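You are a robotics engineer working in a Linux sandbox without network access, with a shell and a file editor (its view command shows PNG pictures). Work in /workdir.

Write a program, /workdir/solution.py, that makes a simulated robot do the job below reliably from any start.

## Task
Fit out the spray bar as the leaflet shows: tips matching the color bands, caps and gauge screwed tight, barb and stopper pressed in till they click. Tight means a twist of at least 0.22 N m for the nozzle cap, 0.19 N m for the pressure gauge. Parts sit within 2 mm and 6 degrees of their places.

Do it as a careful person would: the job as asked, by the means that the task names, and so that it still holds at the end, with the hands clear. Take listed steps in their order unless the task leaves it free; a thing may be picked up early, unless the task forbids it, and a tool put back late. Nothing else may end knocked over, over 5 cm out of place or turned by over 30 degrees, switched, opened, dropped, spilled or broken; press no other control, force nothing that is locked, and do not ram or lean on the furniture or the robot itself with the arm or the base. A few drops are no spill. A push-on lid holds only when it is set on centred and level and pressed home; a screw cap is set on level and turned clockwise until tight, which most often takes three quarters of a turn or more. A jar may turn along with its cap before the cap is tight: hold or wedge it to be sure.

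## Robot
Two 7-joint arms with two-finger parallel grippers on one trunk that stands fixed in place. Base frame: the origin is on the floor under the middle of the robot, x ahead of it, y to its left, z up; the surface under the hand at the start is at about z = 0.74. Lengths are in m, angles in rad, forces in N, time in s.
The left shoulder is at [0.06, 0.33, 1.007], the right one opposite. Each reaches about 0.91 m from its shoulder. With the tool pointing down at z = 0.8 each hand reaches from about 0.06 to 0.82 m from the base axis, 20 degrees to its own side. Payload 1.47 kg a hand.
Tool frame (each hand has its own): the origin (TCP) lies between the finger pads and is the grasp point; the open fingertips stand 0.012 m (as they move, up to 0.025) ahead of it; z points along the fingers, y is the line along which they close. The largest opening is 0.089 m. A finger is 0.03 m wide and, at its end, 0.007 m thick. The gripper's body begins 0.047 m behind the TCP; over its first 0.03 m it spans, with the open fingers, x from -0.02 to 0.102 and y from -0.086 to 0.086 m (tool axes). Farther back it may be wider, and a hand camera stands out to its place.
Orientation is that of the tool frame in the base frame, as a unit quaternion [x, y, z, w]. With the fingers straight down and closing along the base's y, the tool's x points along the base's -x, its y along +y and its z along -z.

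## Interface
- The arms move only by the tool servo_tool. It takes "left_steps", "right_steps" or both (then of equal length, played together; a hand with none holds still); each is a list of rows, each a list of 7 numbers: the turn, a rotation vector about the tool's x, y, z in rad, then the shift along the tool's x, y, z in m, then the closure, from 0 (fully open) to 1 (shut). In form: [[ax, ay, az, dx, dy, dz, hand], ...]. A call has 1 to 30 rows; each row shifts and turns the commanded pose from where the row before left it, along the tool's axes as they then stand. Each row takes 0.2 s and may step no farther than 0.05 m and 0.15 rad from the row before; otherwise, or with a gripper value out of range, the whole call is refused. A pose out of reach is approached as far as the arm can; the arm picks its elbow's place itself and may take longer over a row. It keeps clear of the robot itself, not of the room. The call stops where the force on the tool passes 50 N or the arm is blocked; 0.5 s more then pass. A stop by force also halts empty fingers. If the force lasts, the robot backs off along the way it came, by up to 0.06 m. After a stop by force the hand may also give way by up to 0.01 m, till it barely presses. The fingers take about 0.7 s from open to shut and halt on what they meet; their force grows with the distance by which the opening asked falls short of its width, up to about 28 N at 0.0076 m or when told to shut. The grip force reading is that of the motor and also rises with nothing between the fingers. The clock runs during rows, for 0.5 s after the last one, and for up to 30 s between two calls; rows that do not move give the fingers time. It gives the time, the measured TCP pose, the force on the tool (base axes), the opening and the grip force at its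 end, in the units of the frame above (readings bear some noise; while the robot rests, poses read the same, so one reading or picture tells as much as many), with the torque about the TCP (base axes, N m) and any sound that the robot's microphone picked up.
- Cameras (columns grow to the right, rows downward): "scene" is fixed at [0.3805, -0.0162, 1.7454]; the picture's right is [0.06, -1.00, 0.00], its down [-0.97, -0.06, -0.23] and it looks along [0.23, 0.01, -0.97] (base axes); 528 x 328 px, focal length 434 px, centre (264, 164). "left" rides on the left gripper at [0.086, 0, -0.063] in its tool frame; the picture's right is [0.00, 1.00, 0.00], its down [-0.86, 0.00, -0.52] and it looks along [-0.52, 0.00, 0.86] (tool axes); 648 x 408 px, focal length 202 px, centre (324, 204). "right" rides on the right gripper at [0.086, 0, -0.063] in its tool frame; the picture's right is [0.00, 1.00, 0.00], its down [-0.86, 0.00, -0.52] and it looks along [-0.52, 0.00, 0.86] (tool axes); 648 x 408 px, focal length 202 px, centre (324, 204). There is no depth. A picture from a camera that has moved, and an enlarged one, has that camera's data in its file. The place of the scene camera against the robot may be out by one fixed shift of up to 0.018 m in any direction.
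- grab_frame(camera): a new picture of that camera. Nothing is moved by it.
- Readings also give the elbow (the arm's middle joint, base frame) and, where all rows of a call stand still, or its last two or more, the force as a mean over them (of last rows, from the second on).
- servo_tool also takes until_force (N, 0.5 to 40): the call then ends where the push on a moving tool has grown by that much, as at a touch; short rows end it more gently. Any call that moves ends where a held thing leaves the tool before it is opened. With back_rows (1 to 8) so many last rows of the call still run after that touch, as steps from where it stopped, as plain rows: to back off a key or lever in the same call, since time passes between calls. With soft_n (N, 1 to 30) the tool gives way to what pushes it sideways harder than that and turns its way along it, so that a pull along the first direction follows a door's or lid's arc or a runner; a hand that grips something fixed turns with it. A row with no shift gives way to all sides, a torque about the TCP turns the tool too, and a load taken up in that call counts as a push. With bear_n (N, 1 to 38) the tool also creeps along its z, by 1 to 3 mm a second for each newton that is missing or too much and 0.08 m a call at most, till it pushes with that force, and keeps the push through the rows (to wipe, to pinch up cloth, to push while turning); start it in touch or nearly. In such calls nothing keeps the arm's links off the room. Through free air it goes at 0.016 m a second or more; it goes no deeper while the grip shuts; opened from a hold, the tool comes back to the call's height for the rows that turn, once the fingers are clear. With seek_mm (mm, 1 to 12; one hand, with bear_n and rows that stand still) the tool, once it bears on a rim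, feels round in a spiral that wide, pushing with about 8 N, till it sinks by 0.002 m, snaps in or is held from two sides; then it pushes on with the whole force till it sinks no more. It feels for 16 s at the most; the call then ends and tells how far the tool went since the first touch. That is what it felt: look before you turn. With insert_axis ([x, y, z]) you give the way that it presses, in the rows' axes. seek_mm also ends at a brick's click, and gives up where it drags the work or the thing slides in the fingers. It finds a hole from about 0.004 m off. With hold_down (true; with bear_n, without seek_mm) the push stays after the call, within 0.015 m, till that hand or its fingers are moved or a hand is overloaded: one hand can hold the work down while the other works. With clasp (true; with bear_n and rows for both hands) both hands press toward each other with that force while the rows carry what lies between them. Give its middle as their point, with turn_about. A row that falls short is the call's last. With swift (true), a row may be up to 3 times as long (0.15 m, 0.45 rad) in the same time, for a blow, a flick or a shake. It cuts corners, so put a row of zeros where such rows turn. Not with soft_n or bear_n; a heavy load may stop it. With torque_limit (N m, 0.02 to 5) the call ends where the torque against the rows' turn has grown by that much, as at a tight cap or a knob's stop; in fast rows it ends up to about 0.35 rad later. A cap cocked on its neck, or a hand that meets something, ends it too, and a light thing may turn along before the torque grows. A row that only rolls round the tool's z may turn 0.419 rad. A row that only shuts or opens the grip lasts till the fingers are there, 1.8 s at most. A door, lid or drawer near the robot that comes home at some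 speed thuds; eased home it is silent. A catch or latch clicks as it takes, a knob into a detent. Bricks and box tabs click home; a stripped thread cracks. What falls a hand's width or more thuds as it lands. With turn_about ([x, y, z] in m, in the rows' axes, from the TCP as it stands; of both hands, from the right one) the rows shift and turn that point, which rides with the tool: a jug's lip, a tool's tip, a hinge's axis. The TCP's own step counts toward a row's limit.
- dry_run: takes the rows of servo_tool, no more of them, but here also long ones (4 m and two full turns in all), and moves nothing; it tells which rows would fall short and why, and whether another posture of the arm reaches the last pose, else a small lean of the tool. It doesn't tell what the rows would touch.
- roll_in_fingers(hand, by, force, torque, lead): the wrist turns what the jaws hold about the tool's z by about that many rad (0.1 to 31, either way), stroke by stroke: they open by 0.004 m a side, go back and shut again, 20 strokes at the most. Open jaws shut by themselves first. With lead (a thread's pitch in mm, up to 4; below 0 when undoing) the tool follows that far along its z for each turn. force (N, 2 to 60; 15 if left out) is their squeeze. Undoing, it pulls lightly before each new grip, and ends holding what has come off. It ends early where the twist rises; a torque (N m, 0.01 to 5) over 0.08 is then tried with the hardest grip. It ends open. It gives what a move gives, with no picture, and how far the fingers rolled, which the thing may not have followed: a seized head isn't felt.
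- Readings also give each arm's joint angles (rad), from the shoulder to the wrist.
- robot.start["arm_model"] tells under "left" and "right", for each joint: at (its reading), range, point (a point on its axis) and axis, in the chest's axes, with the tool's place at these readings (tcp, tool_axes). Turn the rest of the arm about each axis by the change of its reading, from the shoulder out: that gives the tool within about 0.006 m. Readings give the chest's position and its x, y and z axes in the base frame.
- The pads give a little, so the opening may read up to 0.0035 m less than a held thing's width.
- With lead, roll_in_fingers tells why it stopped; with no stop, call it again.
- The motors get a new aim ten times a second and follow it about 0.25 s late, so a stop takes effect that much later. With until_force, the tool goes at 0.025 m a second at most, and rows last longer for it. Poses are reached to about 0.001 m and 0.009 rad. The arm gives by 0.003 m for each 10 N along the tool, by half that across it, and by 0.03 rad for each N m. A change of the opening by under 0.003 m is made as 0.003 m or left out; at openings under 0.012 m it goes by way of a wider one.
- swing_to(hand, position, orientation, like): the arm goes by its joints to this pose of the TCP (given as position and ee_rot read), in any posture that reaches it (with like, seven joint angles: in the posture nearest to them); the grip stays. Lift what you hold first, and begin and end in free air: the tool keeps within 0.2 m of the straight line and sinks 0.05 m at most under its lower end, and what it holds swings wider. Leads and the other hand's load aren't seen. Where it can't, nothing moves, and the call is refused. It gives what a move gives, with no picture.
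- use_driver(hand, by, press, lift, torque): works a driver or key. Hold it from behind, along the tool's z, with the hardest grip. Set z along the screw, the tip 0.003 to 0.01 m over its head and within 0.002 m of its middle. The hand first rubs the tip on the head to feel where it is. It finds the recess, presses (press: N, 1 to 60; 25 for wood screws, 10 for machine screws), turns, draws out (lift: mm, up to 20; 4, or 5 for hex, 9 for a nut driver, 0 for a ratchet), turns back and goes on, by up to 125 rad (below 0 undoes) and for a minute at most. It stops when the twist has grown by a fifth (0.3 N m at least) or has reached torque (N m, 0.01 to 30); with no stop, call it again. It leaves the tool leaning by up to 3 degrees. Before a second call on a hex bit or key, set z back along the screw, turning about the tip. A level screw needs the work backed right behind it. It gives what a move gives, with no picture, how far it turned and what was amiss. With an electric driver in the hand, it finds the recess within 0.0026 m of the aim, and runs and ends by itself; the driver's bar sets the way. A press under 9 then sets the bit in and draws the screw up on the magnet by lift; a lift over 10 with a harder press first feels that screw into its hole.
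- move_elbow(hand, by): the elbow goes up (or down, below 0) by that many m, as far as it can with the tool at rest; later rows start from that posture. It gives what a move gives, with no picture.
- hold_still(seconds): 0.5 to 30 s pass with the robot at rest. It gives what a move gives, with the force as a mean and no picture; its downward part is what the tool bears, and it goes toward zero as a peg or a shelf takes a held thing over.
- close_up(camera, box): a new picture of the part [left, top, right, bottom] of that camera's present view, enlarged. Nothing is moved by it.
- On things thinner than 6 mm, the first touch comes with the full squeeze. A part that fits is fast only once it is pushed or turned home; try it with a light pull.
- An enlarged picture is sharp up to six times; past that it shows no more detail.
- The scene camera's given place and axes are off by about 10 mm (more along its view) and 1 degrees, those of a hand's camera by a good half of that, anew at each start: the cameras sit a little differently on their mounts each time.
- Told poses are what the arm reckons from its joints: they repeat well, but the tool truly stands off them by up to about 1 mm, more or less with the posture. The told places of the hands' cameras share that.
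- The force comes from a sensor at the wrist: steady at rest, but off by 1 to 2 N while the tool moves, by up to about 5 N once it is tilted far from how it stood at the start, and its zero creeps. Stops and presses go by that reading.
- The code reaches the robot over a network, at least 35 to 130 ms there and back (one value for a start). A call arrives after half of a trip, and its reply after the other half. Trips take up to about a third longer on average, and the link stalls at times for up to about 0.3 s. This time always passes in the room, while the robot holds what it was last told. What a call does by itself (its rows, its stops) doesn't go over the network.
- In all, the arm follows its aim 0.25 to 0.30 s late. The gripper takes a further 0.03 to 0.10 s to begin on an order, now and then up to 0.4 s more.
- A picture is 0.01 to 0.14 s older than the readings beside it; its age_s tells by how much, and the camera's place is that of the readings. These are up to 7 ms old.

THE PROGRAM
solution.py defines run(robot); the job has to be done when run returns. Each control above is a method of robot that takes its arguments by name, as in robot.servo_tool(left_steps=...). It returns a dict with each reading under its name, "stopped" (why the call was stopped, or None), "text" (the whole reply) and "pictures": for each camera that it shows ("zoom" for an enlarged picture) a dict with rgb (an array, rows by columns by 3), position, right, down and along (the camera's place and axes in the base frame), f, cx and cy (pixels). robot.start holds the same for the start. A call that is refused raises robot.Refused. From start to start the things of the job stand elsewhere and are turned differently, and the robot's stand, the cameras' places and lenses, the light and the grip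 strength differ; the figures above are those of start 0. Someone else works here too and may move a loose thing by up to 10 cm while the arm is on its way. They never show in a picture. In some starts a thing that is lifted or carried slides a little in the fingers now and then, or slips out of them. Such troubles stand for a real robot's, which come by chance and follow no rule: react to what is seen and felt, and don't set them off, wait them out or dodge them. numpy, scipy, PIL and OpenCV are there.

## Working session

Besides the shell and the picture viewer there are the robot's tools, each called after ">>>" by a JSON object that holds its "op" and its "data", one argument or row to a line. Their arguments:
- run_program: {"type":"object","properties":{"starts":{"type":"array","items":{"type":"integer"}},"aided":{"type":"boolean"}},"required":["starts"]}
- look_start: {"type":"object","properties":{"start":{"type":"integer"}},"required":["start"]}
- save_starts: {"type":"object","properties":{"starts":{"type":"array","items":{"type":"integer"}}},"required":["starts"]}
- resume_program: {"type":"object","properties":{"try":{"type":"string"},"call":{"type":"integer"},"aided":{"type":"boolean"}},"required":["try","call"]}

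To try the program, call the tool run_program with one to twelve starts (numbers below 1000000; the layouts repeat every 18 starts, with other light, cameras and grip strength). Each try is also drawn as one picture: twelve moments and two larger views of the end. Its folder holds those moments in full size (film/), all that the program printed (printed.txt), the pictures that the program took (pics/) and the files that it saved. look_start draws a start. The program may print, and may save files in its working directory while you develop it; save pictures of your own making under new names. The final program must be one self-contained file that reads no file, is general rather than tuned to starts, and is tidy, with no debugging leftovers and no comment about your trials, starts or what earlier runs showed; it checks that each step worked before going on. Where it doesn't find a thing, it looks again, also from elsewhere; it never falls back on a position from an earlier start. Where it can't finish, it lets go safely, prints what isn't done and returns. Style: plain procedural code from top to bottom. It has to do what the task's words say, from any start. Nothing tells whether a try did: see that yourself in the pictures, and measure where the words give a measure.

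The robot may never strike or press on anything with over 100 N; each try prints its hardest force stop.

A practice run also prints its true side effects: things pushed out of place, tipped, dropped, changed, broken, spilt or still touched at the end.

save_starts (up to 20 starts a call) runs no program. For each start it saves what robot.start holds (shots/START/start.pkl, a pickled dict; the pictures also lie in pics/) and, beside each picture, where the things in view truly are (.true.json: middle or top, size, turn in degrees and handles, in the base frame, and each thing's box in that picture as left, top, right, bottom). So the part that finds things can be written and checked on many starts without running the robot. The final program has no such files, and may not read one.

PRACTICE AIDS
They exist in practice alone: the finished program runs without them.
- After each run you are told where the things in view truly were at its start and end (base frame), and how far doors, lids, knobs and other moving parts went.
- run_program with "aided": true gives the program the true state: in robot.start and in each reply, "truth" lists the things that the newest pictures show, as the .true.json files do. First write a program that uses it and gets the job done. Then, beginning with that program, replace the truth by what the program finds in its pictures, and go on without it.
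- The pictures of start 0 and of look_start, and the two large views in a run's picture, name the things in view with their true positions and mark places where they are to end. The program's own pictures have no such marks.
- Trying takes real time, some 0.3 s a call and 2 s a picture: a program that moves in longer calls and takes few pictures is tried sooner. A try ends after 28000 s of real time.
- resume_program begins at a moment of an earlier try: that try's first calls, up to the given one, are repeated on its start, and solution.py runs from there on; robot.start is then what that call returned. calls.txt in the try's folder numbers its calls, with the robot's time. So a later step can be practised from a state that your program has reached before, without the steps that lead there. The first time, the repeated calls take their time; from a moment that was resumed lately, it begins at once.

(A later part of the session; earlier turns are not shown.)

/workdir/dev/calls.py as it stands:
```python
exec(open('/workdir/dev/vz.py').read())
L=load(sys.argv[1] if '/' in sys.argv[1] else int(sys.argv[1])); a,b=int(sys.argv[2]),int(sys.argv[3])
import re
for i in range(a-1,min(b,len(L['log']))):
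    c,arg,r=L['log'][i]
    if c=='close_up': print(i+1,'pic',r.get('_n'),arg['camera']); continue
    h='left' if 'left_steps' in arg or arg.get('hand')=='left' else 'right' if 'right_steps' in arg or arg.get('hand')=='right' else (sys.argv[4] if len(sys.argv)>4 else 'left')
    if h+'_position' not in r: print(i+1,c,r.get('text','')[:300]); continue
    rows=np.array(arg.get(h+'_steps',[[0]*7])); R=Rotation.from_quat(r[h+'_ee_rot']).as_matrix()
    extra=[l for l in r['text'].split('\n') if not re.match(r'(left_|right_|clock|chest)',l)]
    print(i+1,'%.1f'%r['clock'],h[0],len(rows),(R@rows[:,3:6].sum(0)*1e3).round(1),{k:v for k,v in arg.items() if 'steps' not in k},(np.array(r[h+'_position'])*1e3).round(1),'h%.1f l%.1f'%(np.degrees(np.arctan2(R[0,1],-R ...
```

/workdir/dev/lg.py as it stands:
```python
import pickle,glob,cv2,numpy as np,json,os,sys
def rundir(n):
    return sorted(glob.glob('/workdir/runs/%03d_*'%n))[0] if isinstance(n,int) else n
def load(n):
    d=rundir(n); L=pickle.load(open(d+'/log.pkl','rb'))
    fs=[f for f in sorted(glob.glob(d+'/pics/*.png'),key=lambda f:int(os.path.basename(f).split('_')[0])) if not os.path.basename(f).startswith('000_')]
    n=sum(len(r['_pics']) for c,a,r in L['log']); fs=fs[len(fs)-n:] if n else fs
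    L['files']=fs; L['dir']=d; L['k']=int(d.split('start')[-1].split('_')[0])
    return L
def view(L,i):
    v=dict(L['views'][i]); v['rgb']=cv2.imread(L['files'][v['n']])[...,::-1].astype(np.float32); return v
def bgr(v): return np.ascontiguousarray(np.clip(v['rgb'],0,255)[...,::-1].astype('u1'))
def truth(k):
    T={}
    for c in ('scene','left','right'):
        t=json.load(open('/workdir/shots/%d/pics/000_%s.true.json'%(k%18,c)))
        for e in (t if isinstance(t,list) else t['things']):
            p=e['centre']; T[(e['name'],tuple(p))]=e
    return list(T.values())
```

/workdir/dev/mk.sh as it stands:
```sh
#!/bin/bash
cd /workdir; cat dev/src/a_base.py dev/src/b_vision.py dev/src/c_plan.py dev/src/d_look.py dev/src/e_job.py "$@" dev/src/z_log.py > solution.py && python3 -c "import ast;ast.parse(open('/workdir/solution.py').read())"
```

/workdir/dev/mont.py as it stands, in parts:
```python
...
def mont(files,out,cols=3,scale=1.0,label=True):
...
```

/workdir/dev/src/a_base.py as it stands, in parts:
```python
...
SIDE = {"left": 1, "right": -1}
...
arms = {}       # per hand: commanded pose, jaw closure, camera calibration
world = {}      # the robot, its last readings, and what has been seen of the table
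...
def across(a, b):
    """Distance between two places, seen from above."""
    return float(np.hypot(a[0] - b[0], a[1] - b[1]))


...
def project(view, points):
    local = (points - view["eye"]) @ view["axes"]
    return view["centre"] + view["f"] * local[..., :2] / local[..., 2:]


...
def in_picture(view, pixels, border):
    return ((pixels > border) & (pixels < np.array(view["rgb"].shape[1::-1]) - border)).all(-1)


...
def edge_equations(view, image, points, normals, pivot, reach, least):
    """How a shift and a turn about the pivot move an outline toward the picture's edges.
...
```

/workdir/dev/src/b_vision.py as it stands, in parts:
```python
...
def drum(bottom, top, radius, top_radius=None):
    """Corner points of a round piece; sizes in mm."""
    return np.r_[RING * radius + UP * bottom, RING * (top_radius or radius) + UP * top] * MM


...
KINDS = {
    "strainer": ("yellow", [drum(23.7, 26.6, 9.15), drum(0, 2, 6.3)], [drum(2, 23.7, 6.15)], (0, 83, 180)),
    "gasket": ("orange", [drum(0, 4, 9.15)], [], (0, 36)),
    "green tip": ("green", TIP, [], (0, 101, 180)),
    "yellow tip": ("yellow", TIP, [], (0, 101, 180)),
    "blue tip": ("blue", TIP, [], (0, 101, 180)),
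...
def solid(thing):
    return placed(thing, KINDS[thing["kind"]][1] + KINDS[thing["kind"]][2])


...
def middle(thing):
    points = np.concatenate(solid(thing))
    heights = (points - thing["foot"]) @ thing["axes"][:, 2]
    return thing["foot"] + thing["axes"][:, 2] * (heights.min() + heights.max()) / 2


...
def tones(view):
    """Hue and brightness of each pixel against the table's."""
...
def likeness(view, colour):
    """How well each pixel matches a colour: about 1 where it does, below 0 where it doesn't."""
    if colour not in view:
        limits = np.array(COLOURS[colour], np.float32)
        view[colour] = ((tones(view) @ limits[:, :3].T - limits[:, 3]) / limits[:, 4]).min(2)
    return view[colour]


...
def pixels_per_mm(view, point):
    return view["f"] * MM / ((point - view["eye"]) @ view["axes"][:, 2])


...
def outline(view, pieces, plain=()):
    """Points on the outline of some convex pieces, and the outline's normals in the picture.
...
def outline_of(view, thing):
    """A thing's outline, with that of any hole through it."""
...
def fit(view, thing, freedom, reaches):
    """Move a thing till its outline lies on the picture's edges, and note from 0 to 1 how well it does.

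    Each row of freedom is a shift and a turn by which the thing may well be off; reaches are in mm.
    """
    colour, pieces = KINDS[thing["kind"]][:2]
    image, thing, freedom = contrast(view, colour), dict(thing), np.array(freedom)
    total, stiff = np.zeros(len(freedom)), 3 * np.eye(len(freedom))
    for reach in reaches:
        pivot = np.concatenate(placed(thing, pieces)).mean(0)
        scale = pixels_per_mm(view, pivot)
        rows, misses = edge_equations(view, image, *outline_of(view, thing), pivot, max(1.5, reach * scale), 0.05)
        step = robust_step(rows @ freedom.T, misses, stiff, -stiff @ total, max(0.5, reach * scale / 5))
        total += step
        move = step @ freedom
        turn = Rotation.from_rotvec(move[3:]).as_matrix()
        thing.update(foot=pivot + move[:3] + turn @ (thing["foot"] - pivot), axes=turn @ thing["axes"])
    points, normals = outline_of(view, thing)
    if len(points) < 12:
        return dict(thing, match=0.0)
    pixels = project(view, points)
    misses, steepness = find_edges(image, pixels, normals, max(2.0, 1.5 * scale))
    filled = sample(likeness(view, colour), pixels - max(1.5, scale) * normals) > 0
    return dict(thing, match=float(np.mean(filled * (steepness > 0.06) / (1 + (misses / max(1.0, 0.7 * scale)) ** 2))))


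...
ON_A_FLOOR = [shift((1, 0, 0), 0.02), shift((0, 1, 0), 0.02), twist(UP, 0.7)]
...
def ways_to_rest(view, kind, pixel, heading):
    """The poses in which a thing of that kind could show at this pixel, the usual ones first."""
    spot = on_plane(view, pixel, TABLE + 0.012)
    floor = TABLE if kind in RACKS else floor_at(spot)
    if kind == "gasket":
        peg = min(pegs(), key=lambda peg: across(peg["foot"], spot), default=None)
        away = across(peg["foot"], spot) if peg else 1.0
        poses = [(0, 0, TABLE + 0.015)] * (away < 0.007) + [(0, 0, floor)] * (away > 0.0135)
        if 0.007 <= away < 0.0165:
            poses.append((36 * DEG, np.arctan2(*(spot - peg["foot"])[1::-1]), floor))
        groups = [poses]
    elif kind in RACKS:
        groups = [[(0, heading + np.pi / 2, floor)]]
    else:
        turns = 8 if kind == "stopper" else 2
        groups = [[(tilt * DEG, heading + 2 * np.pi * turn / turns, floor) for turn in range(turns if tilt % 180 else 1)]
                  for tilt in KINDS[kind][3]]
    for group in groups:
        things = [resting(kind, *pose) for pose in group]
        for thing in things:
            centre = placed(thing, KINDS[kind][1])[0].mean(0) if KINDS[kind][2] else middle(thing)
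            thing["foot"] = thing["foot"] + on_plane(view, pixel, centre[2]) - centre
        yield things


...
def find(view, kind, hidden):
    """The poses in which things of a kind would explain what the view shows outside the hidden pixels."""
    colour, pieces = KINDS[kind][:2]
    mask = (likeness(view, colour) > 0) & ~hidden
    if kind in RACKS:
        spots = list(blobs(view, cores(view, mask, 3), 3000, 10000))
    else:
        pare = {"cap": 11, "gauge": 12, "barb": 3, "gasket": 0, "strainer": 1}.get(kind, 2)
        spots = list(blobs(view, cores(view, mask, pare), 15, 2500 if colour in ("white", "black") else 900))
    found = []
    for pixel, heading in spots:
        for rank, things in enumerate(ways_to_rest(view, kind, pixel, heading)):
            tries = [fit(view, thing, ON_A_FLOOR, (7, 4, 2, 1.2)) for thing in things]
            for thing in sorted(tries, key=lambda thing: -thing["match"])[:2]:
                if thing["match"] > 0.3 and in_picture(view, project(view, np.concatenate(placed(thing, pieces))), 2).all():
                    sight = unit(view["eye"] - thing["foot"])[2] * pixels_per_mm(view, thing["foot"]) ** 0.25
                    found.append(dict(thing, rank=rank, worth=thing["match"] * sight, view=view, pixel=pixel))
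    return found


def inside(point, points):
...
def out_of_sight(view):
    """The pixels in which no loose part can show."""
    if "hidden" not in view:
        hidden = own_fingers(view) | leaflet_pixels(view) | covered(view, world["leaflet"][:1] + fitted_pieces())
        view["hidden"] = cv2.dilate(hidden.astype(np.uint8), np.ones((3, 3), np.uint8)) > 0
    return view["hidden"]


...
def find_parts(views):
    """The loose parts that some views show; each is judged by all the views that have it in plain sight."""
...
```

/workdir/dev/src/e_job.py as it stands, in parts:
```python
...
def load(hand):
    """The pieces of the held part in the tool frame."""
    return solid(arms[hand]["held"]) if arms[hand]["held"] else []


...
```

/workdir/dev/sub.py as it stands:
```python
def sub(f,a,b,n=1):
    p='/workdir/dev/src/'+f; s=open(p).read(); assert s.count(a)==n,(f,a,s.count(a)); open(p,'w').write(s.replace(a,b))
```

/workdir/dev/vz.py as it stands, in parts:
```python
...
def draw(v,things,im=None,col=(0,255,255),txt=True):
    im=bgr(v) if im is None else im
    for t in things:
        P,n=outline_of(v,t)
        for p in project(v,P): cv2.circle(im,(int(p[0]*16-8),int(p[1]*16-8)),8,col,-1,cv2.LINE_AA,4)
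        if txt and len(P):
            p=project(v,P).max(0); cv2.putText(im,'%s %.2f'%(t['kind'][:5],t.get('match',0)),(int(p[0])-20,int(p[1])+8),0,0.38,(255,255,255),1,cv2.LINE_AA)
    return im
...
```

View /workdir/v/a.png

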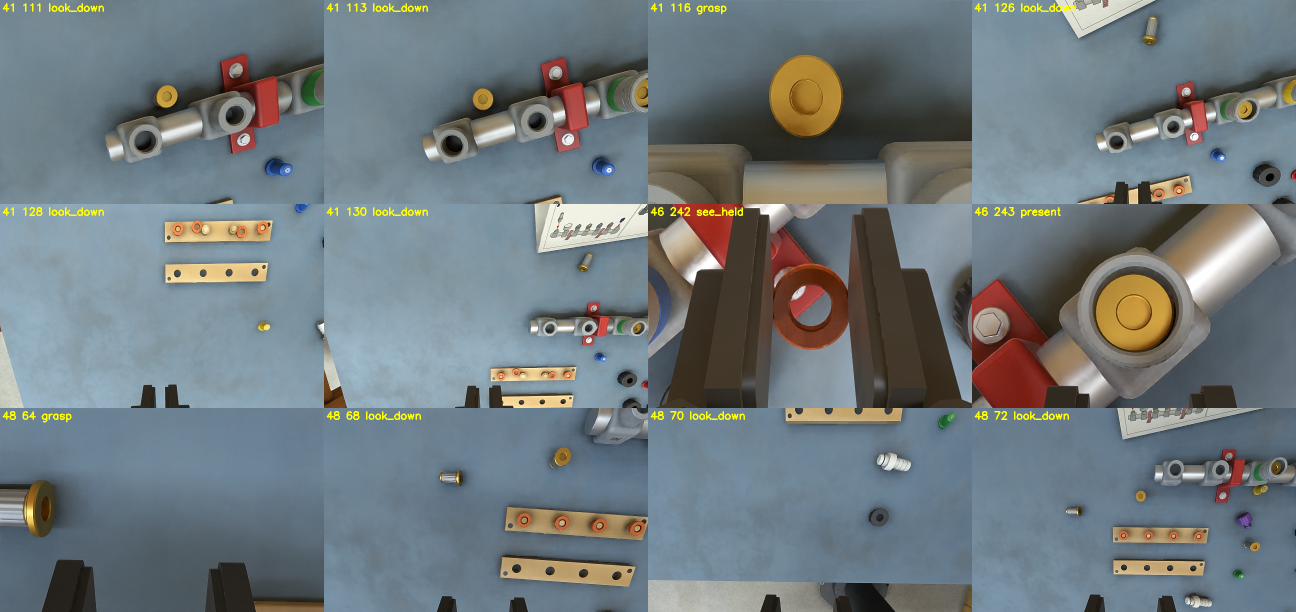

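```bash
cd /workdir && python3 - <<'E'
exec(open('/workdir/dev/vz.py').read())
L=load('runs/023_start36')
for i in (810,811,812,813):
    r=L['log'][i][2]; print(np.round(r['right_joint angles'],2),r['right_elbow'],r['right_position'])
print(L['log'][809][2]['right_joint angles'],L['log'][809][2]['right_elbow'])
print(L['start']['arm_model']['right']['range']); print(L['start']['arm_model']['left']['range'])
L=load('runs/023_start46')
for i in (238,239,243,248): r=L['log'][i][2]; print(np.round(r['left_joint angles'],2),r['left_elbow'])
print(L['log'][243][2]['text'][-600:])
E
ls runs/023_start36/film | tr '\n' ' '; python3 -c "
import cv2
im=cv2.imread('/workdir/runs/023_start36/film.png'); print(im.shape); cv2.imwrite('/workdir/v/a.png',cv2.resize(im,None,fx=1300/im.shape[1],fy=1300/im.shape[1],interpolation=cv2.INTER_AREA))"
```

```text
[ 0.73 -1.32 -0.72  2.84 -0.81  1.31  0.39] [-0.121, -0.5388, 1.118] [0.3282, -0.3607, 0.9511]
[ 0.73 -1.32 -0.72  2.84 -0.81  1.31  0.39] [-0.121, -0.5388, 1.118] [0.3283, -0.3616, 0.951]
[ 0.75 -1.31 -0.66  2.76 -0.73  1.36  0.38] [-0.1158, -0.54, 1.123] [0.3284, -0.3612, 0.9812]
[ 0.73 -1.33 -0.64  2.81 -0.73  1.37  0.42] [-0.1251, -0.5359, 1.1172] [0.3174, -0.3583, 0.9711]
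[0.864, -0.888, -0.993, 2.313, -0.808, 1.309, 0.557] [-0.0421, -0.5179, 1.2139]
[[-3.05433, 3.05433], [-2.02458, 2.05949], [-3.05433, 3.05433], [-0.05236, 3.15905], [-3.05433, 3.05433], [-1.65806, 3.10669], [-3.05433, 3.05433]]
[[-3.05433, 3.05433], [-2.02458, 2.05949], [-3.05433, 3.05433], [-0.05236, 3.15905], [-3.05433, 3.05433], [-1.65806, 3.10669], [-3.05433, 3.05433]]
[ 1.94 -1.   -2.02  2.22 -0.67  0.27 -0.81] [0.1981, 0.5541, 1.1462]
[ 3.06 -1.39 -1.79  1.33 -1.78  0.82  0.72] [0.3531, 0.302, 1.0488]
[ 3.06 -1.53 -1.62  1.3  -1.93  0.95  0.66] [0.3559, 0.3009, 1.0159]
[ 3.06 -1.58 -1.57  1.3  -1.98  0.97  0.65] [0.356, 0.3021, 1.0051]
as far as the arm can: row 2 (row 2: joint 1 at its end (1 is at the shoulder); short by 0.007 m and 0.0 rad)
right_position: [0.4195, -0.4999, 1.0003]
right_ee_rot: [0.981, -0.173, 0.081, 0.016]
right_wrist_force: [-0.4, -0.4, -0.2]
right_wrist_torque: [0.03, -0.06, 0.0]
right_gripper_width: 0.0
right_grasp_force: 22.4
right_joint angles: [-0.773, -0.408, 0.29, 2.372, 0.161, 1.002, -0.223]
right_elbow: [0.0199, -0.27, 1.296]
left joints allow a turn about the tool's z of: [3.665, -2.443]
chest position: [-0.0002, -0.0001, 1.0069]
chest axes: [[1.0, 0.0, 0.0], [0.0, 1.0, 0.0], [0.0, 0.0, 1.0]]
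00_0s.png 01_39s.png 02_95s.png 03_143s.png 04_222s.png 05_312s.png 06_483s.png 07_664s.png 08_818s.png 09_957s.png 10_1178s.png 11_1341s.png (1000, 1280, 3)
```

View /workdir/v/a.png

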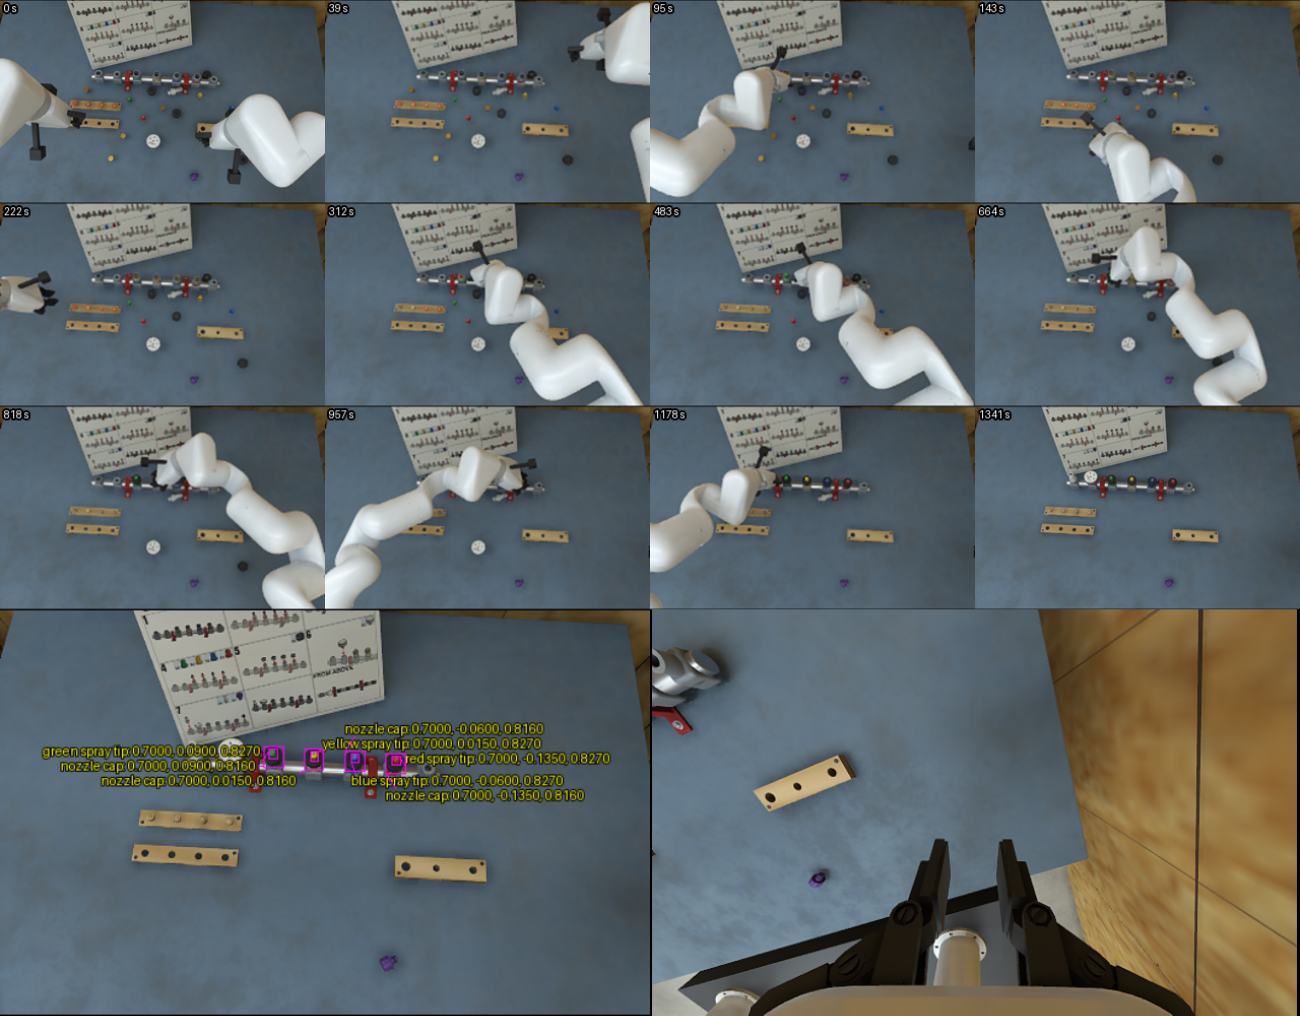

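```bash
cd /workdir && cat > dev/t27.py <<'E'
exec(open('/workdir/dev/vz.py').read())
import glob
for d in sorted(sum((glob.glob('/workdir/runs/%s_*'%a) for a in sys.argv[1:]),[])):
    L=load(d); out=[]
    bar=[pickle.loads(v)[0]['bar']['foot'] for v in L['chk'].values()][:1]
    for h in SIDE:
        E=np.array([r[h+'_elbow'] for c,a,r in L['log'] if h+'_elbow' in r]); i=(E[:,1]*SIDE[h]).argmax(); j=E[:,0].argmin()
        out.append('%s far y %s back %s low %.2f'%(h[0],E[i].round(2),E[j].round(2),E[:,2].min()))
    print(d[-11:],bar and bar[0][:2].round(2),' | '.join(out),[ (i+1) for i,(c,a,r) in enumerate(L['log']) if 'leant' in r.get('text','')][:4])
E
python3 dev/t27.py 023; python3 - <<'E'
exec(open('/workdir/dev/vz.py').read())
import glob
ims=[]
for k in (36,39,49):
    for c in ('left','right'):
        f=sorted(glob.glob('/workdir/runs/023_start%d/pics/*%s.png'%(k,c))+glob.glob('/workdir/shots/%d/pics/*%s.png'%(k%18,c)))
        print(k,c,f[:1])
        if f: ims.append(cv2.imread(f[0]))
if ims: mont(ims,'/workdir/v/a.png',2,1.0)
E
```

```text
023_start36 [0.7  0.02] l far y [0.16 0.5  1.23] back [-0.08  0.39  1.26] low 1.04 | r far y [-0.12 -0.54  1.12] back [-0.13 -0.54  1.12] low 1.07 [811, 812, 813, 814]
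023_start37 [ 0.7  -0.03] l far y [0.03 0.37 1.3 ] back [-0.09  0.33  1.26] low 1.06 | r far y [ 0.03 -0.5   1.25] back [-0.15 -0.28  1.21] low 1.04 []
023_start38 [ 0.75 -0.08] l far y [-0.03  0.4   1.28] back [-0.09  0.32  1.26] low 1.07 | r far y [ 0.11 -0.6   1.13] back [-0.12 -0.43  1.23] low 1.06 []
023_start39 [ 0.7  -0.18] l far y [0.03 0.37 1.3 ] back [-0.09  0.33  1.26] low 1.06 | r far y [ 0.24 -0.53  1.13] back [-0.15 -0.27  1.21] low 1.06 []
023_start40 [ 0.75 -0.03] l far y [-0.04  0.43  1.27] back [-0.09  0.34  1.26] low 1.10 | r far y [ 0.26 -0.46  1.19] back [-0.12 -0.36  1.25] low 1.05 []
023_start41 [ 0.7  -0.03] l far y [0.03 0.44 1.28] back [-0.15  0.27  1.21] low 1.08 | r far y [-0.02 -0.59  1.14] back [-0.13 -0.4   1.23] low 1.14 []
023_start42 [0.7  0.02] l far y [0.03 0.55 1.21] back [-0.16  0.35  1.2 ] low 1.06 | r far y [-0.03 -0.52  1.22] back [-0.11 -0.44  1.23] low 1.09 []
023_start44 [ 0.75 -0.03] l far y [-0.04  0.45  1.26] back [-0.09  0.36  1.26] low 1.10 | r far y [ 0.16 -0.49  1.24] back [-0.09 -0.37  1.26] low 1.06 []
023_start46 [ 0.7  -0.03] l far y [0.16 0.57 1.15] back [-0.09  0.34  1.26] low 0.99 | r far y [-0.03 -0.56  1.17] back [-0.09 -0.31  1.26] low 1.07 []
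023_start48 [0.8  0.01] l far y [-0.03  0.52  1.21] back [-0.16  0.36  1.2 ] low 1.09 | r far y [-0.03 -0.57  1.15] back [-0.12 -0.41  1.23] low 1.12 [359]
023_start49 [ 0.8  -0.09] l far y [0.08 0.48 1.26] back [-0.16  0.36  1.2 ] low 1.13 | r far y [-0.03 -0.57  1.16] back [-0.1  -0.45  1.23] low 0.99 []
023_start51 [ 0.7  -0.19] l far y [-0.09  0.37  1.26] back [-0.09  0.29  1.26] low 1.03 | r far y [-0.07 -0.5   1.21] back [-0.18 -0.42  1.16] low 1.06 []
36 left ['/workdir/runs/023_start36/pics/000_left.png']
36 right ['/workdir/runs/023_start36/pics/000_right.png']
39 left ['/workdir/runs/023_start39/pics/000_left.png']
39 right ['/workdir/runs/023_start39/pics/000_right.png']
49 left ['/workdir/runs/023_start49/pics/000_left.png']
49 right ['/workdir/runs/023_start49/pics/000_right.png']
```

View /workdir/v/a.png

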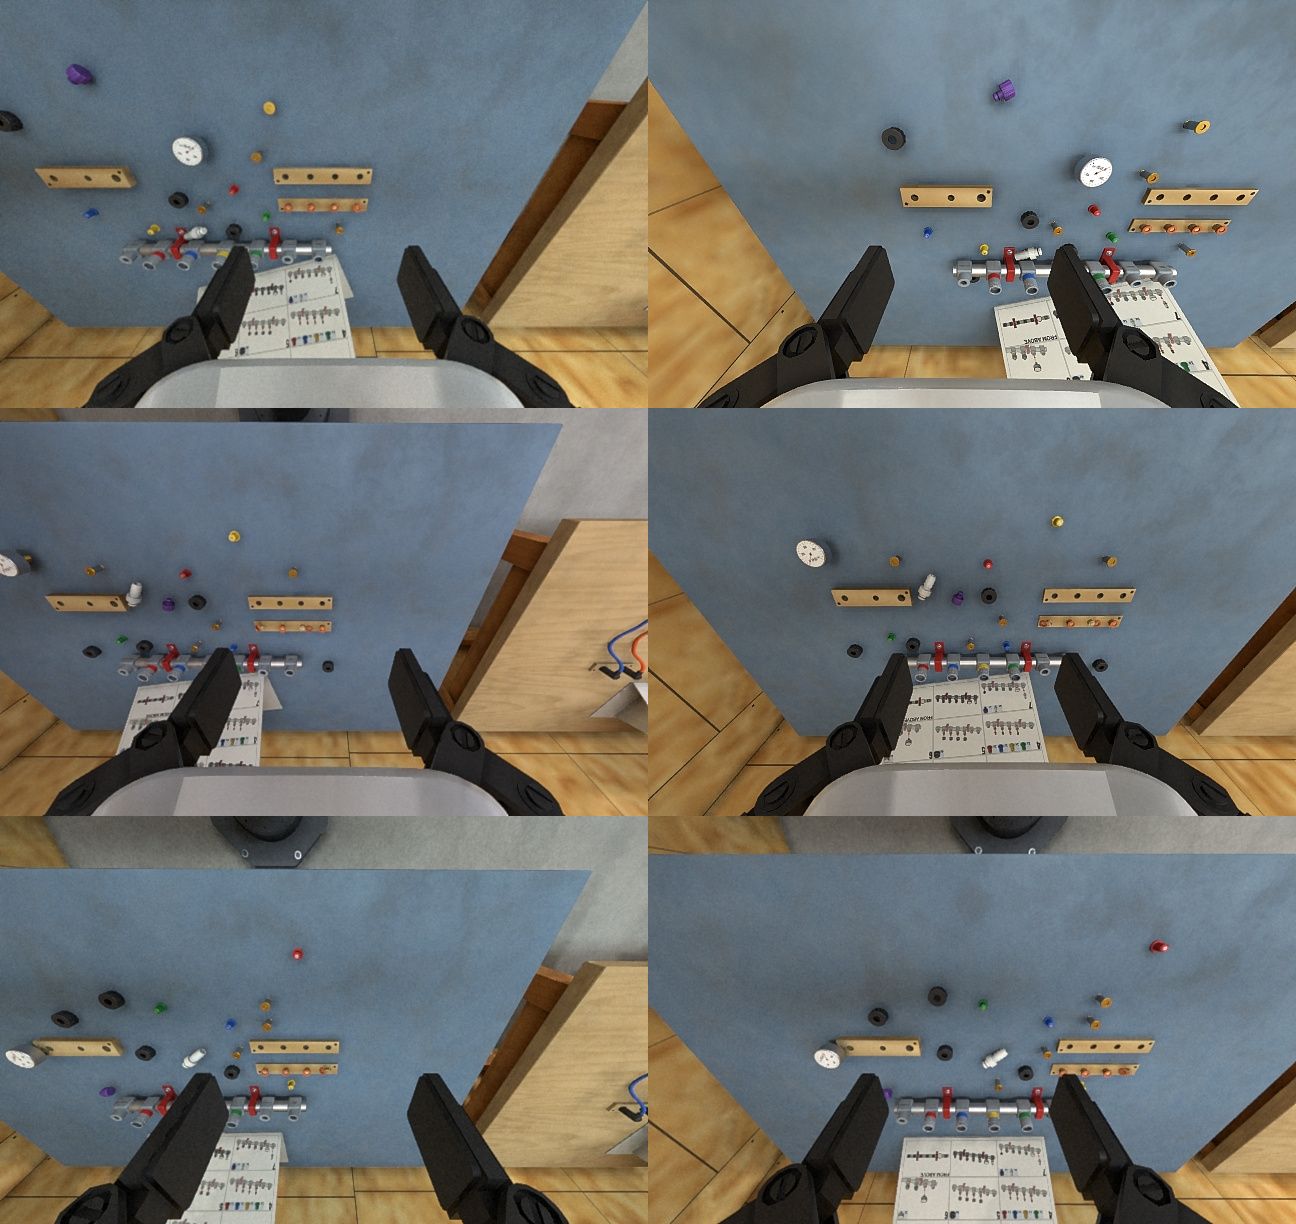

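```bash
cd /workdir && python3 dev/calls.py runs/023_start48 357 360 right | cut -c1-330; python3 - <<'E'
exec(open('/workdir/dev/vz.py').read())
L=load('runs/023_start48'); r=L['log'][358][2]; print(r['right_elbow'],r['right_joint angles'])
E
```

```text
357 708.6 r 12 [-280.    -0.     0.4] {} [3.9140e+02 3.0000e-01 1.0378e+03] h0.1 l14.0 F [-0.3, 0.1, 0.6] Tz 0.01 w27.2 0.0 right joints allow a turn about the tool's z of: [1.92, -4.712]
358 pic 134 right
359 716.3 r 19 [ -63.7 -494.2  -40.9] {} [ 419.  -500.1 1001.3] h-19.9 l10.1 F [-0.2, 0.0, 0.4] Tz 0.01 w27.2 0.0 right joints allow a turn about the tool's z of: [2.967, -4.014] the right forearm leant on something, up to 5 N
360 719.1 l 10 [215.5 -41.8 -68.3] {} [631.9 481.1 910.6] h7.8 l20.7 F [-0.2, 0.7, -0.7] Tz -0.04 w33.7 0.1 left joints allow a turn about the tool's z of: [2.793, -3.84]
[-0.0281, -0.574, 1.153] [1.051, -1.147, -1.009, 2.292, -1.0, 1.529, 0.702]
```

```bash
cd /workdir && cat > dev/t28.py <<'E'
exec(open('/workdir/dev/vz.py').read())
import glob
rows=[]; sw=[]; jumps=[]
for d in sorted(sum((glob.glob('/workdir/runs/%s_*'%a) for a in sys.argv[1:]),[])):
    L=load(d); N=[n.split() for n in L['notes']]; log=L['log']
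    for i,w in enumerate(N):
        if len(w)>2 and w[2]=='PLAN': h='left' if 'left' in w else 'right'
        if len(w)>2 and w[2]=='shut':
            a=int(w[1]); e=next((int(x[1]) for x in N[i:] if len(x)>2 and x[2] in('sits','TROUBLE','PLAN','close')),a)
            J=np.array([r[h+'_joint angles'] for c,_,r in log[a-1:e] if h+'_elbow' in r]); E=np.array([r[h+'_elbow'] for c,_,r in log[a-1:e] if h+'_elbow' in r])
            rows.append((d[-2:],h,a,J[0],np.abs(J).max(0),E[0,1]*SIDE[h],(E[:,1]*SIDE[h]).max()))
    prev=None
    for i,(c,a,r) in enumerate(log):
        if 'right_elbow' not in r: continue
        if c=='swing_to': sw.append(r['clock']-prev['clock'])
        if prev and r['right_elbow'][1]<-0.5 and r['right_elbow'][1]<prev['right_elbow'][1]-0.02: jumps.append((d[-2:],i+1,round(prev['right_elbow'][1],2),round(r['right_elbow'][1],2),np.round(prev['right_position'],2).tolist(),np.round(r['right_position'],2).tolist()))
        prev=r
print(len(rows),'swings',len(sw),np.mean(sw))
for r in rows:
    if r[4][[0,2,4,6]].max()>2.5: print(r[0],r[1][0],r[2],r[3].round(1),r[4].round(1),round(r[5],2),round(r[6],2))
for j in jumps[::2]: print(j)
E
python3 dev/t28.py 023
```

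```text
196 swings 56 3.4232142857142835
36 l 143 [ 2.1 -0.7 -2.2  2.2 -0.2  0.3 -1.2] [3.  0.8 2.7 2.2 1.1 1.1 1.2] 0.5 0.5
37 r 519 [-0.3  1.3  1.   1.  -1.   1.3 -2.6] [1.3 1.3 1.1 2.6 1.  1.3 2.6] 0.37 0.39
37 r 572 [-1.8 -1.1  1.9  2.2  0.9  0.7  0.9] [2.4 1.4 2.6 3.1 1.1 1.1 1.3] 0.08 0.33
38 r 519 [ 1.6 -1.1 -1.9  2.2 -0.7  1.  -1.6] [2.9 1.4 2.6 2.5 1.4 1.3 1.8] 0.6 0.6
38 r 727 [ 0.5  0.9 -0.7  1.7 -0.   0.5 -1.8] [2.5 1.1 1.8 2.7 3.1 1.1 2.3] 0.24 0.34
39 r 124 [-0.3  0.3  0.1  2.2  0.3  1.1 -2.7] [0.5 0.5 0.5 2.2 0.7 1.1 2.7] 0.37 0.37
39 r 307 [-1.2 -0.8  2.1  2.2  0.3  0.9  1.9] [2.8 0.8 3.  2.2 0.7 1.1 1.9] 0.11 0.33
39 r 375 [-1.4 -1.1  1.9  2.2  0.7  1.   1.7] [2.7 1.1 2.7 2.2 1.  1.1 1.7] 0.06 0.34
39 r 595 [-2.2 -1.   1.8  2.2  0.6  1.2  1.8] [2.5 1.3 2.8 2.4 1.2 1.2 1.8] 0.15 0.33
40 r 530 [-1.7 -1.1  1.9  2.2  0.7  0.9  1.5] [2.7 1.3 2.7 2.2 1.3 1.1 1.7] 0.07 0.35
44 r 768 [-1.2  0.6  1.   2.4  0.   0.6  1.3] [1.3 1.  1.6 2.6 3.1 1.1 2.4] 0.49 0.49
46 l 238 [ 2.  -1.  -2.1  2.2 -0.7  0.2 -0.8] [3.1 1.6 2.1 2.2 2.  1.1 0.8] 0.55 0.55
49 r 532 [ 0.6  0.4 -0.1  2.2 -0.7  0.8  2.3] [2.6 1.2 2.5 2.7 0.7 1.1 2.3] 0.24 0.44
51 r 310 [ 0.5  0.4  0.1  2.2  0.5  1.  -2.6] [0.9 0.6 0.5 2.2 1.  1.  2.6] 0.26 0.26
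51 r 577 [-0.6  0.4  0.5  2.2 -0.1  1.1 -2.8] [0.6 0.4 0.5 2.2 0.9 1.1 2.9] 0.4 0.4
51 r 668 [-2.4 -0.8  1.9  2.2  0.5  1.2  2.1] [2.6 1.3 3.  2.7 1.2 1.2 2.1] 0.21 0.33
('36', 798, -0.08, -0.52, [0.68, 0.23, 0.87], [0.42, -0.5, 1.0])
('37', 707, -0.48, -0.5, [0.44, -0.2, 0.91], [0.44, -0.2, 1.0])
('39', 512, -0.32, -0.52, [0.7, -0.25, 0.84], [0.7, -0.27, 0.84])
('39', 526, -0.32, -0.52, [0.7, -0.25, 0.84], [0.7, -0.27, 0.84])
('39', 569, -0.33, -0.53, [0.7, -0.33, 0.84], [0.7, -0.34, 0.84])
('41', 150, -0.34, -0.5, [0.39, -0.0, 1.04], [0.42, -0.5, 1.0])
('41', 278, -0.37, -0.58, [0.39, -0.0, 1.04], [0.42, -0.5, 1.0])
('41', 388, -0.5, -0.55, [0.37, -0.12, 0.93], [0.39, -0.3, 1.04])
('42', 640, -0.14, -0.51, [0.64, 0.12, 0.93], [0.39, -0.3, 1.04])
('42', 954, -0.38, -0.5, [0.43, -0.08, 1.04], [0.42, -0.5, 1.0])
('46', 385, -0.35, -0.53, [0.39, -0.0, 1.04], [0.42, -0.5, 1.0])
('48', 163, -0.2, -0.53, [0.68, -0.08, 0.92], [0.34, -0.23, 1.03])
('48', 285, -0.35, -0.55, [0.39, 0.0, 1.04], [0.42, -0.5, 1.0])
('48', 435, -0.35, -0.52, [0.39, -0.0, 1.04], [0.42, -0.5, 1.0])
('49', 792, -0.34, -0.5, [0.39, 0.0, 1.04], [0.42, -0.5, 1.0])
('49', 909, -0.35, -0.54, [0.39, -0.0, 1.04], [0.42, -0.5, 1.0])
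```

```bash
cd /workdir && cat >> dev/vz.py <<'E'
def at_check(d,call=None):
    L=load(d); ks=[k for k in sorted(L['chk']) if call is None or k<=call]; w,a,e=pickle.loads(L['chk'][ks[-1]])
    world.update(w); arms.update({h:dict(L['arms'][h]) for h in SIDE}); return L
def crop(v,pt,mm,size,im=None):
    im=bgr(v) if im is None else im; c=project(v,np.array(pt)); s=size/(2*mm*pixels_per_mm(v,np.array(pt)))
    return cv2.warpAffine(im,np.array([[s,0,size/2-s*(c[0]-.5)],[0,s,size/2-s*(c[1]-.5)]]),(size,size),flags=cv2.INTER_CUBIC)
def sheet(ims,cols,f='/workdir/v/a.png'):
    ims=[im if im.ndim==3 else cv2.cvtColor(im,cv2.COLOR_GRAY2BGR) for im in ims]; ims+= [ims[0]*0]*(-len(ims)%cols)
    cv2.imwrite(f,np.vstack([np.hstack(ims[i:i+cols]) for i in range(0,len(ims),cols)]))
def grey(a,lo,hi): return (np.clip((a-lo)/(hi-lo),0,1)*255).astype(np.uint8)
E
grep -h "TROUBLE" runs/019_start2/notes.txt runs/019_start3/notes.txt | cut -c1-100 | head; ls runs/019_start2; cat > dev/t29.py <<'E'
exec(open('/workdir/dev/vz.py').read())
A,B,C=[],[],[]
for d,pt,a in (('023_start41',(0.818,0.108,0.748),123),('023_start48',(0.736,0.42,0.748),64)):
    L=at_check('runs/'+d,a); n=0
    for i,v in enumerate(L['views']):
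        if v['call']>a and 'look_down' in v['stack'] and n<4:
            v=view(L,i)
            if in_picture(v,project(v,np.array(pt)),25):
                n+=1; t=tones(v); A.append(crop(v,pt,25,160)); B.append(crop(v,pt,25,160,grey(likeness(v,'yellow'),-1,1))); C.append(crop(v,pt,25,160,grey(t[...,0]-t[...,1],-0.1,0.6)))
                print(d,v['call'],round(pixels_per_mm(v,np.array(pt)),2),[(round(np.degrees(np.arccos(p['axes'][2,2].clip(-1,1)))),round(p['match'],2)) for p in find(v,'strainer',out_of_sight(v)) if across(middle(p),pt)<0.025])
sheet(A+B+C,8)
E
python3 dev/t29.py
```

```text
 134 56 TROUBLE the left hand met something on its way down
 684 352 TROUBLE the left arm stopped on its way: stopped in row 3 (left hand): the held thing left 
 760 395 TROUBLE GIVEUP no barb was found
 105 53 TROUBLE the strainer is not where it was seen
 673 329 TROUBLE the left arm stopped on its way: stopped in row 5 (left hand): the held thing left 
 752 372 TROUBLE GIVEUP no barb was found
calls.txt
film
film.png
log.pkl
notes.txt
pics
printed.txt
solution.py
023_start41 126 1.58 [(0, 0.4)]
023_start41 130 1.05 [(0, 0.46)]
023_start41 137 1.0 [(0, 0.33)]
023_start41 147 1.0 [(0, 0.35)]
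023_start48 68 1.54 [(0, 0.38)]
023_start48 72 1.01 [(0, 0.43), (180, 0.32)]
023_start48 84 2.04 [(0, 0.42)]
023_start48 86 2.05 [(0, 0.43), (180, 0.35)]
```

View /workdir/v/a.png

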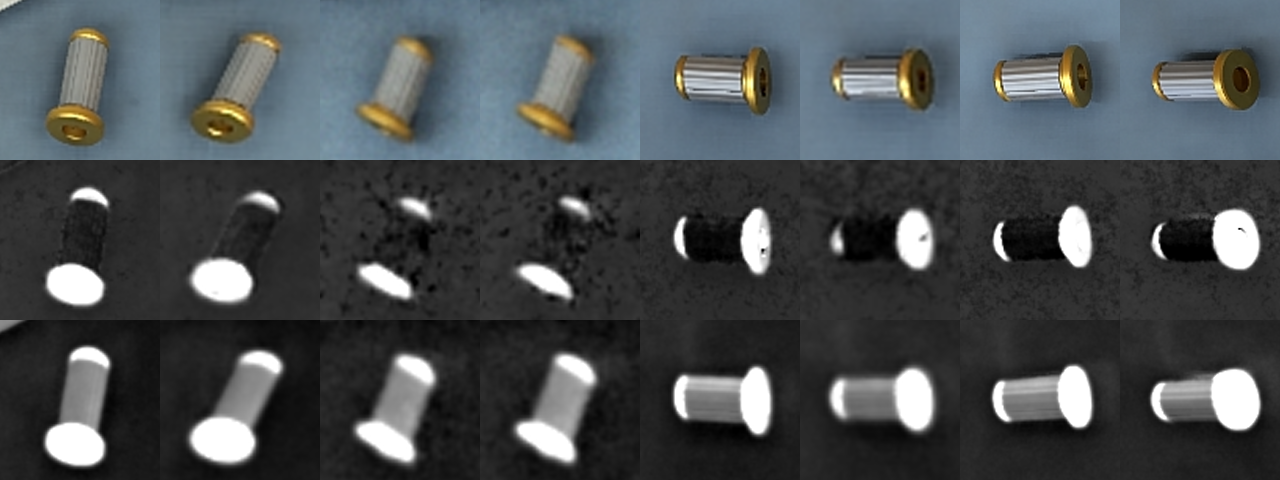

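```bash
cd /workdir && python3 - <<'E'
exec(open('/workdir/dev/sub.py').read())
sub('b_vision.py','turns = 8 if kind == "stopper" else 2','turns = 2 if kind == "barb" else 8')
sub('b_vision.py','''                    found.append(dict(thing, rank=rank, worth=thing["match"] * sight, view=view, pixel=pixel))
''','''                    found.append(dict(thing, rank=rank, worth=thing["match"] * sight, view=view, pixel=pixel))
            if any(thing["match"] > 0.8 for thing in tries):
                break
''')
E
cat >> dev/t29.py <<'E'
ims=[]
for d,pt,a in (('023_start41',(0.818,0.108,0.748),123),('023_start48',(0.736,0.42,0.748),64)):
    L=at_check('runs/'+d,a); V=[view(L,i) for i,v in enumerate(L['views']) if v['call']>a and 'look_down' in v['stack']][:7]
    t=time.time(); P=[p for p in find_parts(V) if across(middle(p),pt)<0.03]
    print([(p['kind'],(middle(p)*1e3).round(),round(np.degrees(np.arccos(p['axes'][2,2].clip(-1,1)))),round(p['agreed'],2)) for p in P],time.time()-t)
    for v in V:
        if in_picture(v,project(v,np.array(pt)),25):
            F=[p for p in find(v,'strainer',out_of_sight(v)) if across(middle(p),pt)<0.025]; p=max(F,key=lambda p:p['match'])
            im=cv2.resize(bgr(v),None,fx=4,fy=4,interpolation=cv2.INTER_CUBIC); w=dict(v,f=v['f']*4,centre=v['centre']*4,rgb=im[...,::-1].astype(np.float32)); w.pop('fingers')
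            ims.append(crop(w,pt,22,300,draw(w,[p],txt=False)))
sheet(ims,4)
E
python3 dev/t29.py
```

```text
023_start41 126 1.58 [(83, 0.44), (0, 0.4), (83, 0.69), (83, 0.66)]
023_start41 130 1.05 [(83, 0.37), (0, 0.46), (83, 0.84), (83, 0.82)]
023_start41 137 1.0 [(83, 0.38), (83, 0.35), (0, 0.33), (83, 0.72), (83, 0.7)]
023_start41 147 1.0 [(83, 0.36), (83, 0.36), (0, 0.35), (83, 0.73), (83, 0.72)]
023_start48 68 1.54 [(0, 0.38), (83, 0.56), (83, 0.56)]
023_start48 72 1.01 [(0, 0.43), (83, 0.7), (83, 0.66), (180, 0.32), (83, 0.3)]
023_start48 84 2.04 [(0, 0.42), (83, 0.62), (83, 0.56)]
023_start48 86 2.05 [(0, 0.43), (83, 0.7), (83, 0.7), (180, 0.35)]
[('strainer', array([817., 108., 748.]), 83, 0.64)] 3.5228023529052734
[('strainer', array([737., 420., 748.]), 83, 0.53)] 3.120600461959839
```

View /workdir/v/a.png

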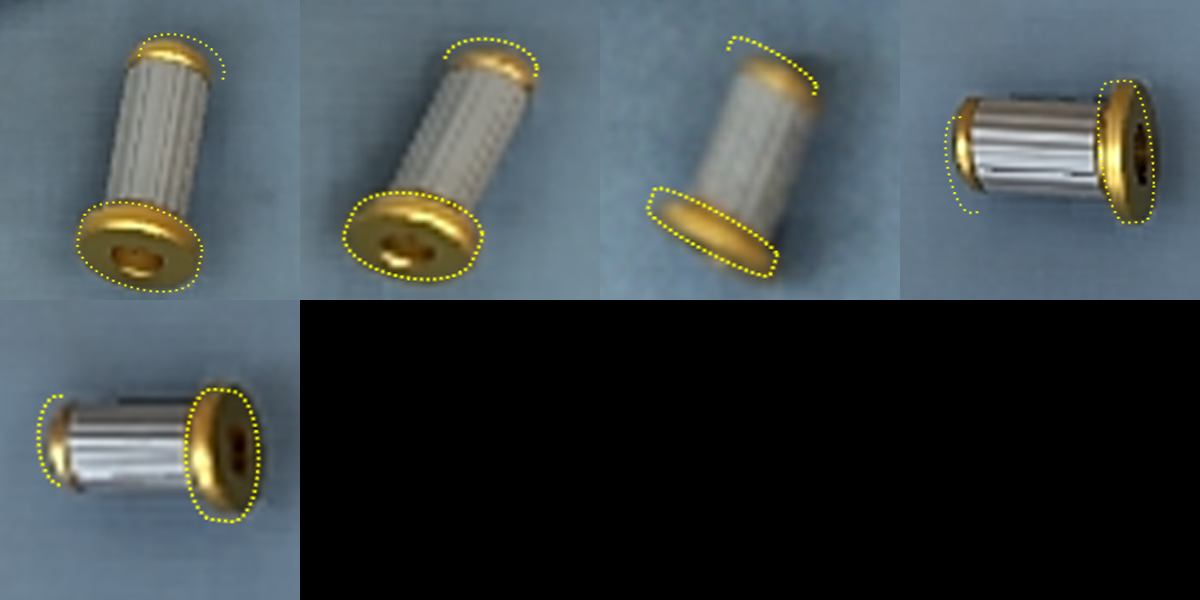

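```bash
cd /workdir && python3 - <<'E'
exec(open('/workdir/dev/sub.py').read())
sub('b_vision.py','''        rows, misses = edge_equations(view, image, *outline_of(view, thing), pivot, max(1.5, reach * scale), 0.05)
''','''        edges = outline(view, solid(thing)) if on_its_mesh else outline_of(view, thing)
        rows, misses = edge_equations(view, image, *edges, pivot, max(1.5, reach * scale), 0.05)
''')
sub('b_vision.py','''    for reach in reaches:
''','''    on_its_mesh = thing["kind"] == "strainer" and abs(thing["axes"][2, 2]) < 0.5
    for reach in reaches:
''')
E
cat > dev/t30.py <<'E'
exec(open('/workdir/dev/vz.py').read())
data=[]
for d,pt,a in (('023_start41',(0.818,0.108,0.748),123),('023_start48',(0.736,0.42,0.748),64)):
    L=at_check('runs/'+d,a); n=0
    for i,v in enumerate(L['views']):
        if v['call']>a and 'look_down' in v['stack'] and n<5:
            v=view(L,i)
            if in_picture(v,project(v,np.array(pt)),25) and pixels_per_mm(v,np.array(pt))>1.02:
                F=[p for p in find(v,'strainer',out_of_sight(v)) if across(middle(p),pt)<0.025 and p['rank']==1]
                if F: n+=1; data.append((v,max(F,key=lambda p:p['match']),pt))
def setk(f0,top,e,r0,r1): KINDS['strainer']=('yellow',[drum(f0,top,9.15),drum(0,e,r0,r1)],[drum(e,f0,6.15)],(0,83,180))
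def fits(P): setk(*P); return [fit(v,p,ON_A_FLOOR,(3,2,1.2,0.8)) for v,p,_ in data]
P=[23.2,26.4,2.5,4.5,6.2]; best=np.mean([f['match'] for f in fits(P)]); print(best)
for it in range(2):
    for j,st in enumerate((0.3,0.3,0.3,0.3,0.2)):
        for sg in (1,-1):
            while True:
                Q=list(P); Q[j]+=sg*st; s=np.mean([f['match'] for f in fits(Q)])
                if s>best+0.004: P,best=Q,s
                else: break
    print(np.round(P,1),best)
F=fits(P); ims=[]
for (v,_,pt),p in zip(data,F):
    print(round(p['match'],2),(middle(p)*1e3).round(1),np.degrees(np.arctan2(p['axes'][1,2],p['axes'][0,2])).round(1),end='; ')
    im=cv2.resize(bgr(v),None,fx=4,fy=4,interpolation=cv2.INTER_CUBIC); w=dict(v,f=v['f']*4,centre=v['centre']*4,rgb=im[...,::-1].astype(np.float32)); w.pop('fingers')
    ims.append(crop(w,pt,20,240,draw(w,[p],txt=False)))
sheet(ims,5)
E
python3 dev/t30.py
```

```text
0.671057755632887
[24.1 26.4  2.8  4.5  6.2] 0.7962216819994479
[24.1 26.4  2.8  4.5  6.2] 0.7962216819994479
0.91 [816.9 107.7 747.9] 154.3; 0.87 [817.3 107.5 747.9] 155.0; 0.8 [817.3 107.9 747.9] 155.7; 0.85 [818.1 107.3 747.9] 154.9; 0.78 [817.9 106.8 747.9] 155.9; 0.66 [736.2 420.1 747.9] -90.1; 0.76 [736.4 420.1 747.9] -90.1; 0.91 [735.9 419.9 747.9] -90.4; 0.83 [736.1 419.7 747.9] -90.2; 0.58 [735.7 420.4 747.9] -90.0; 
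```

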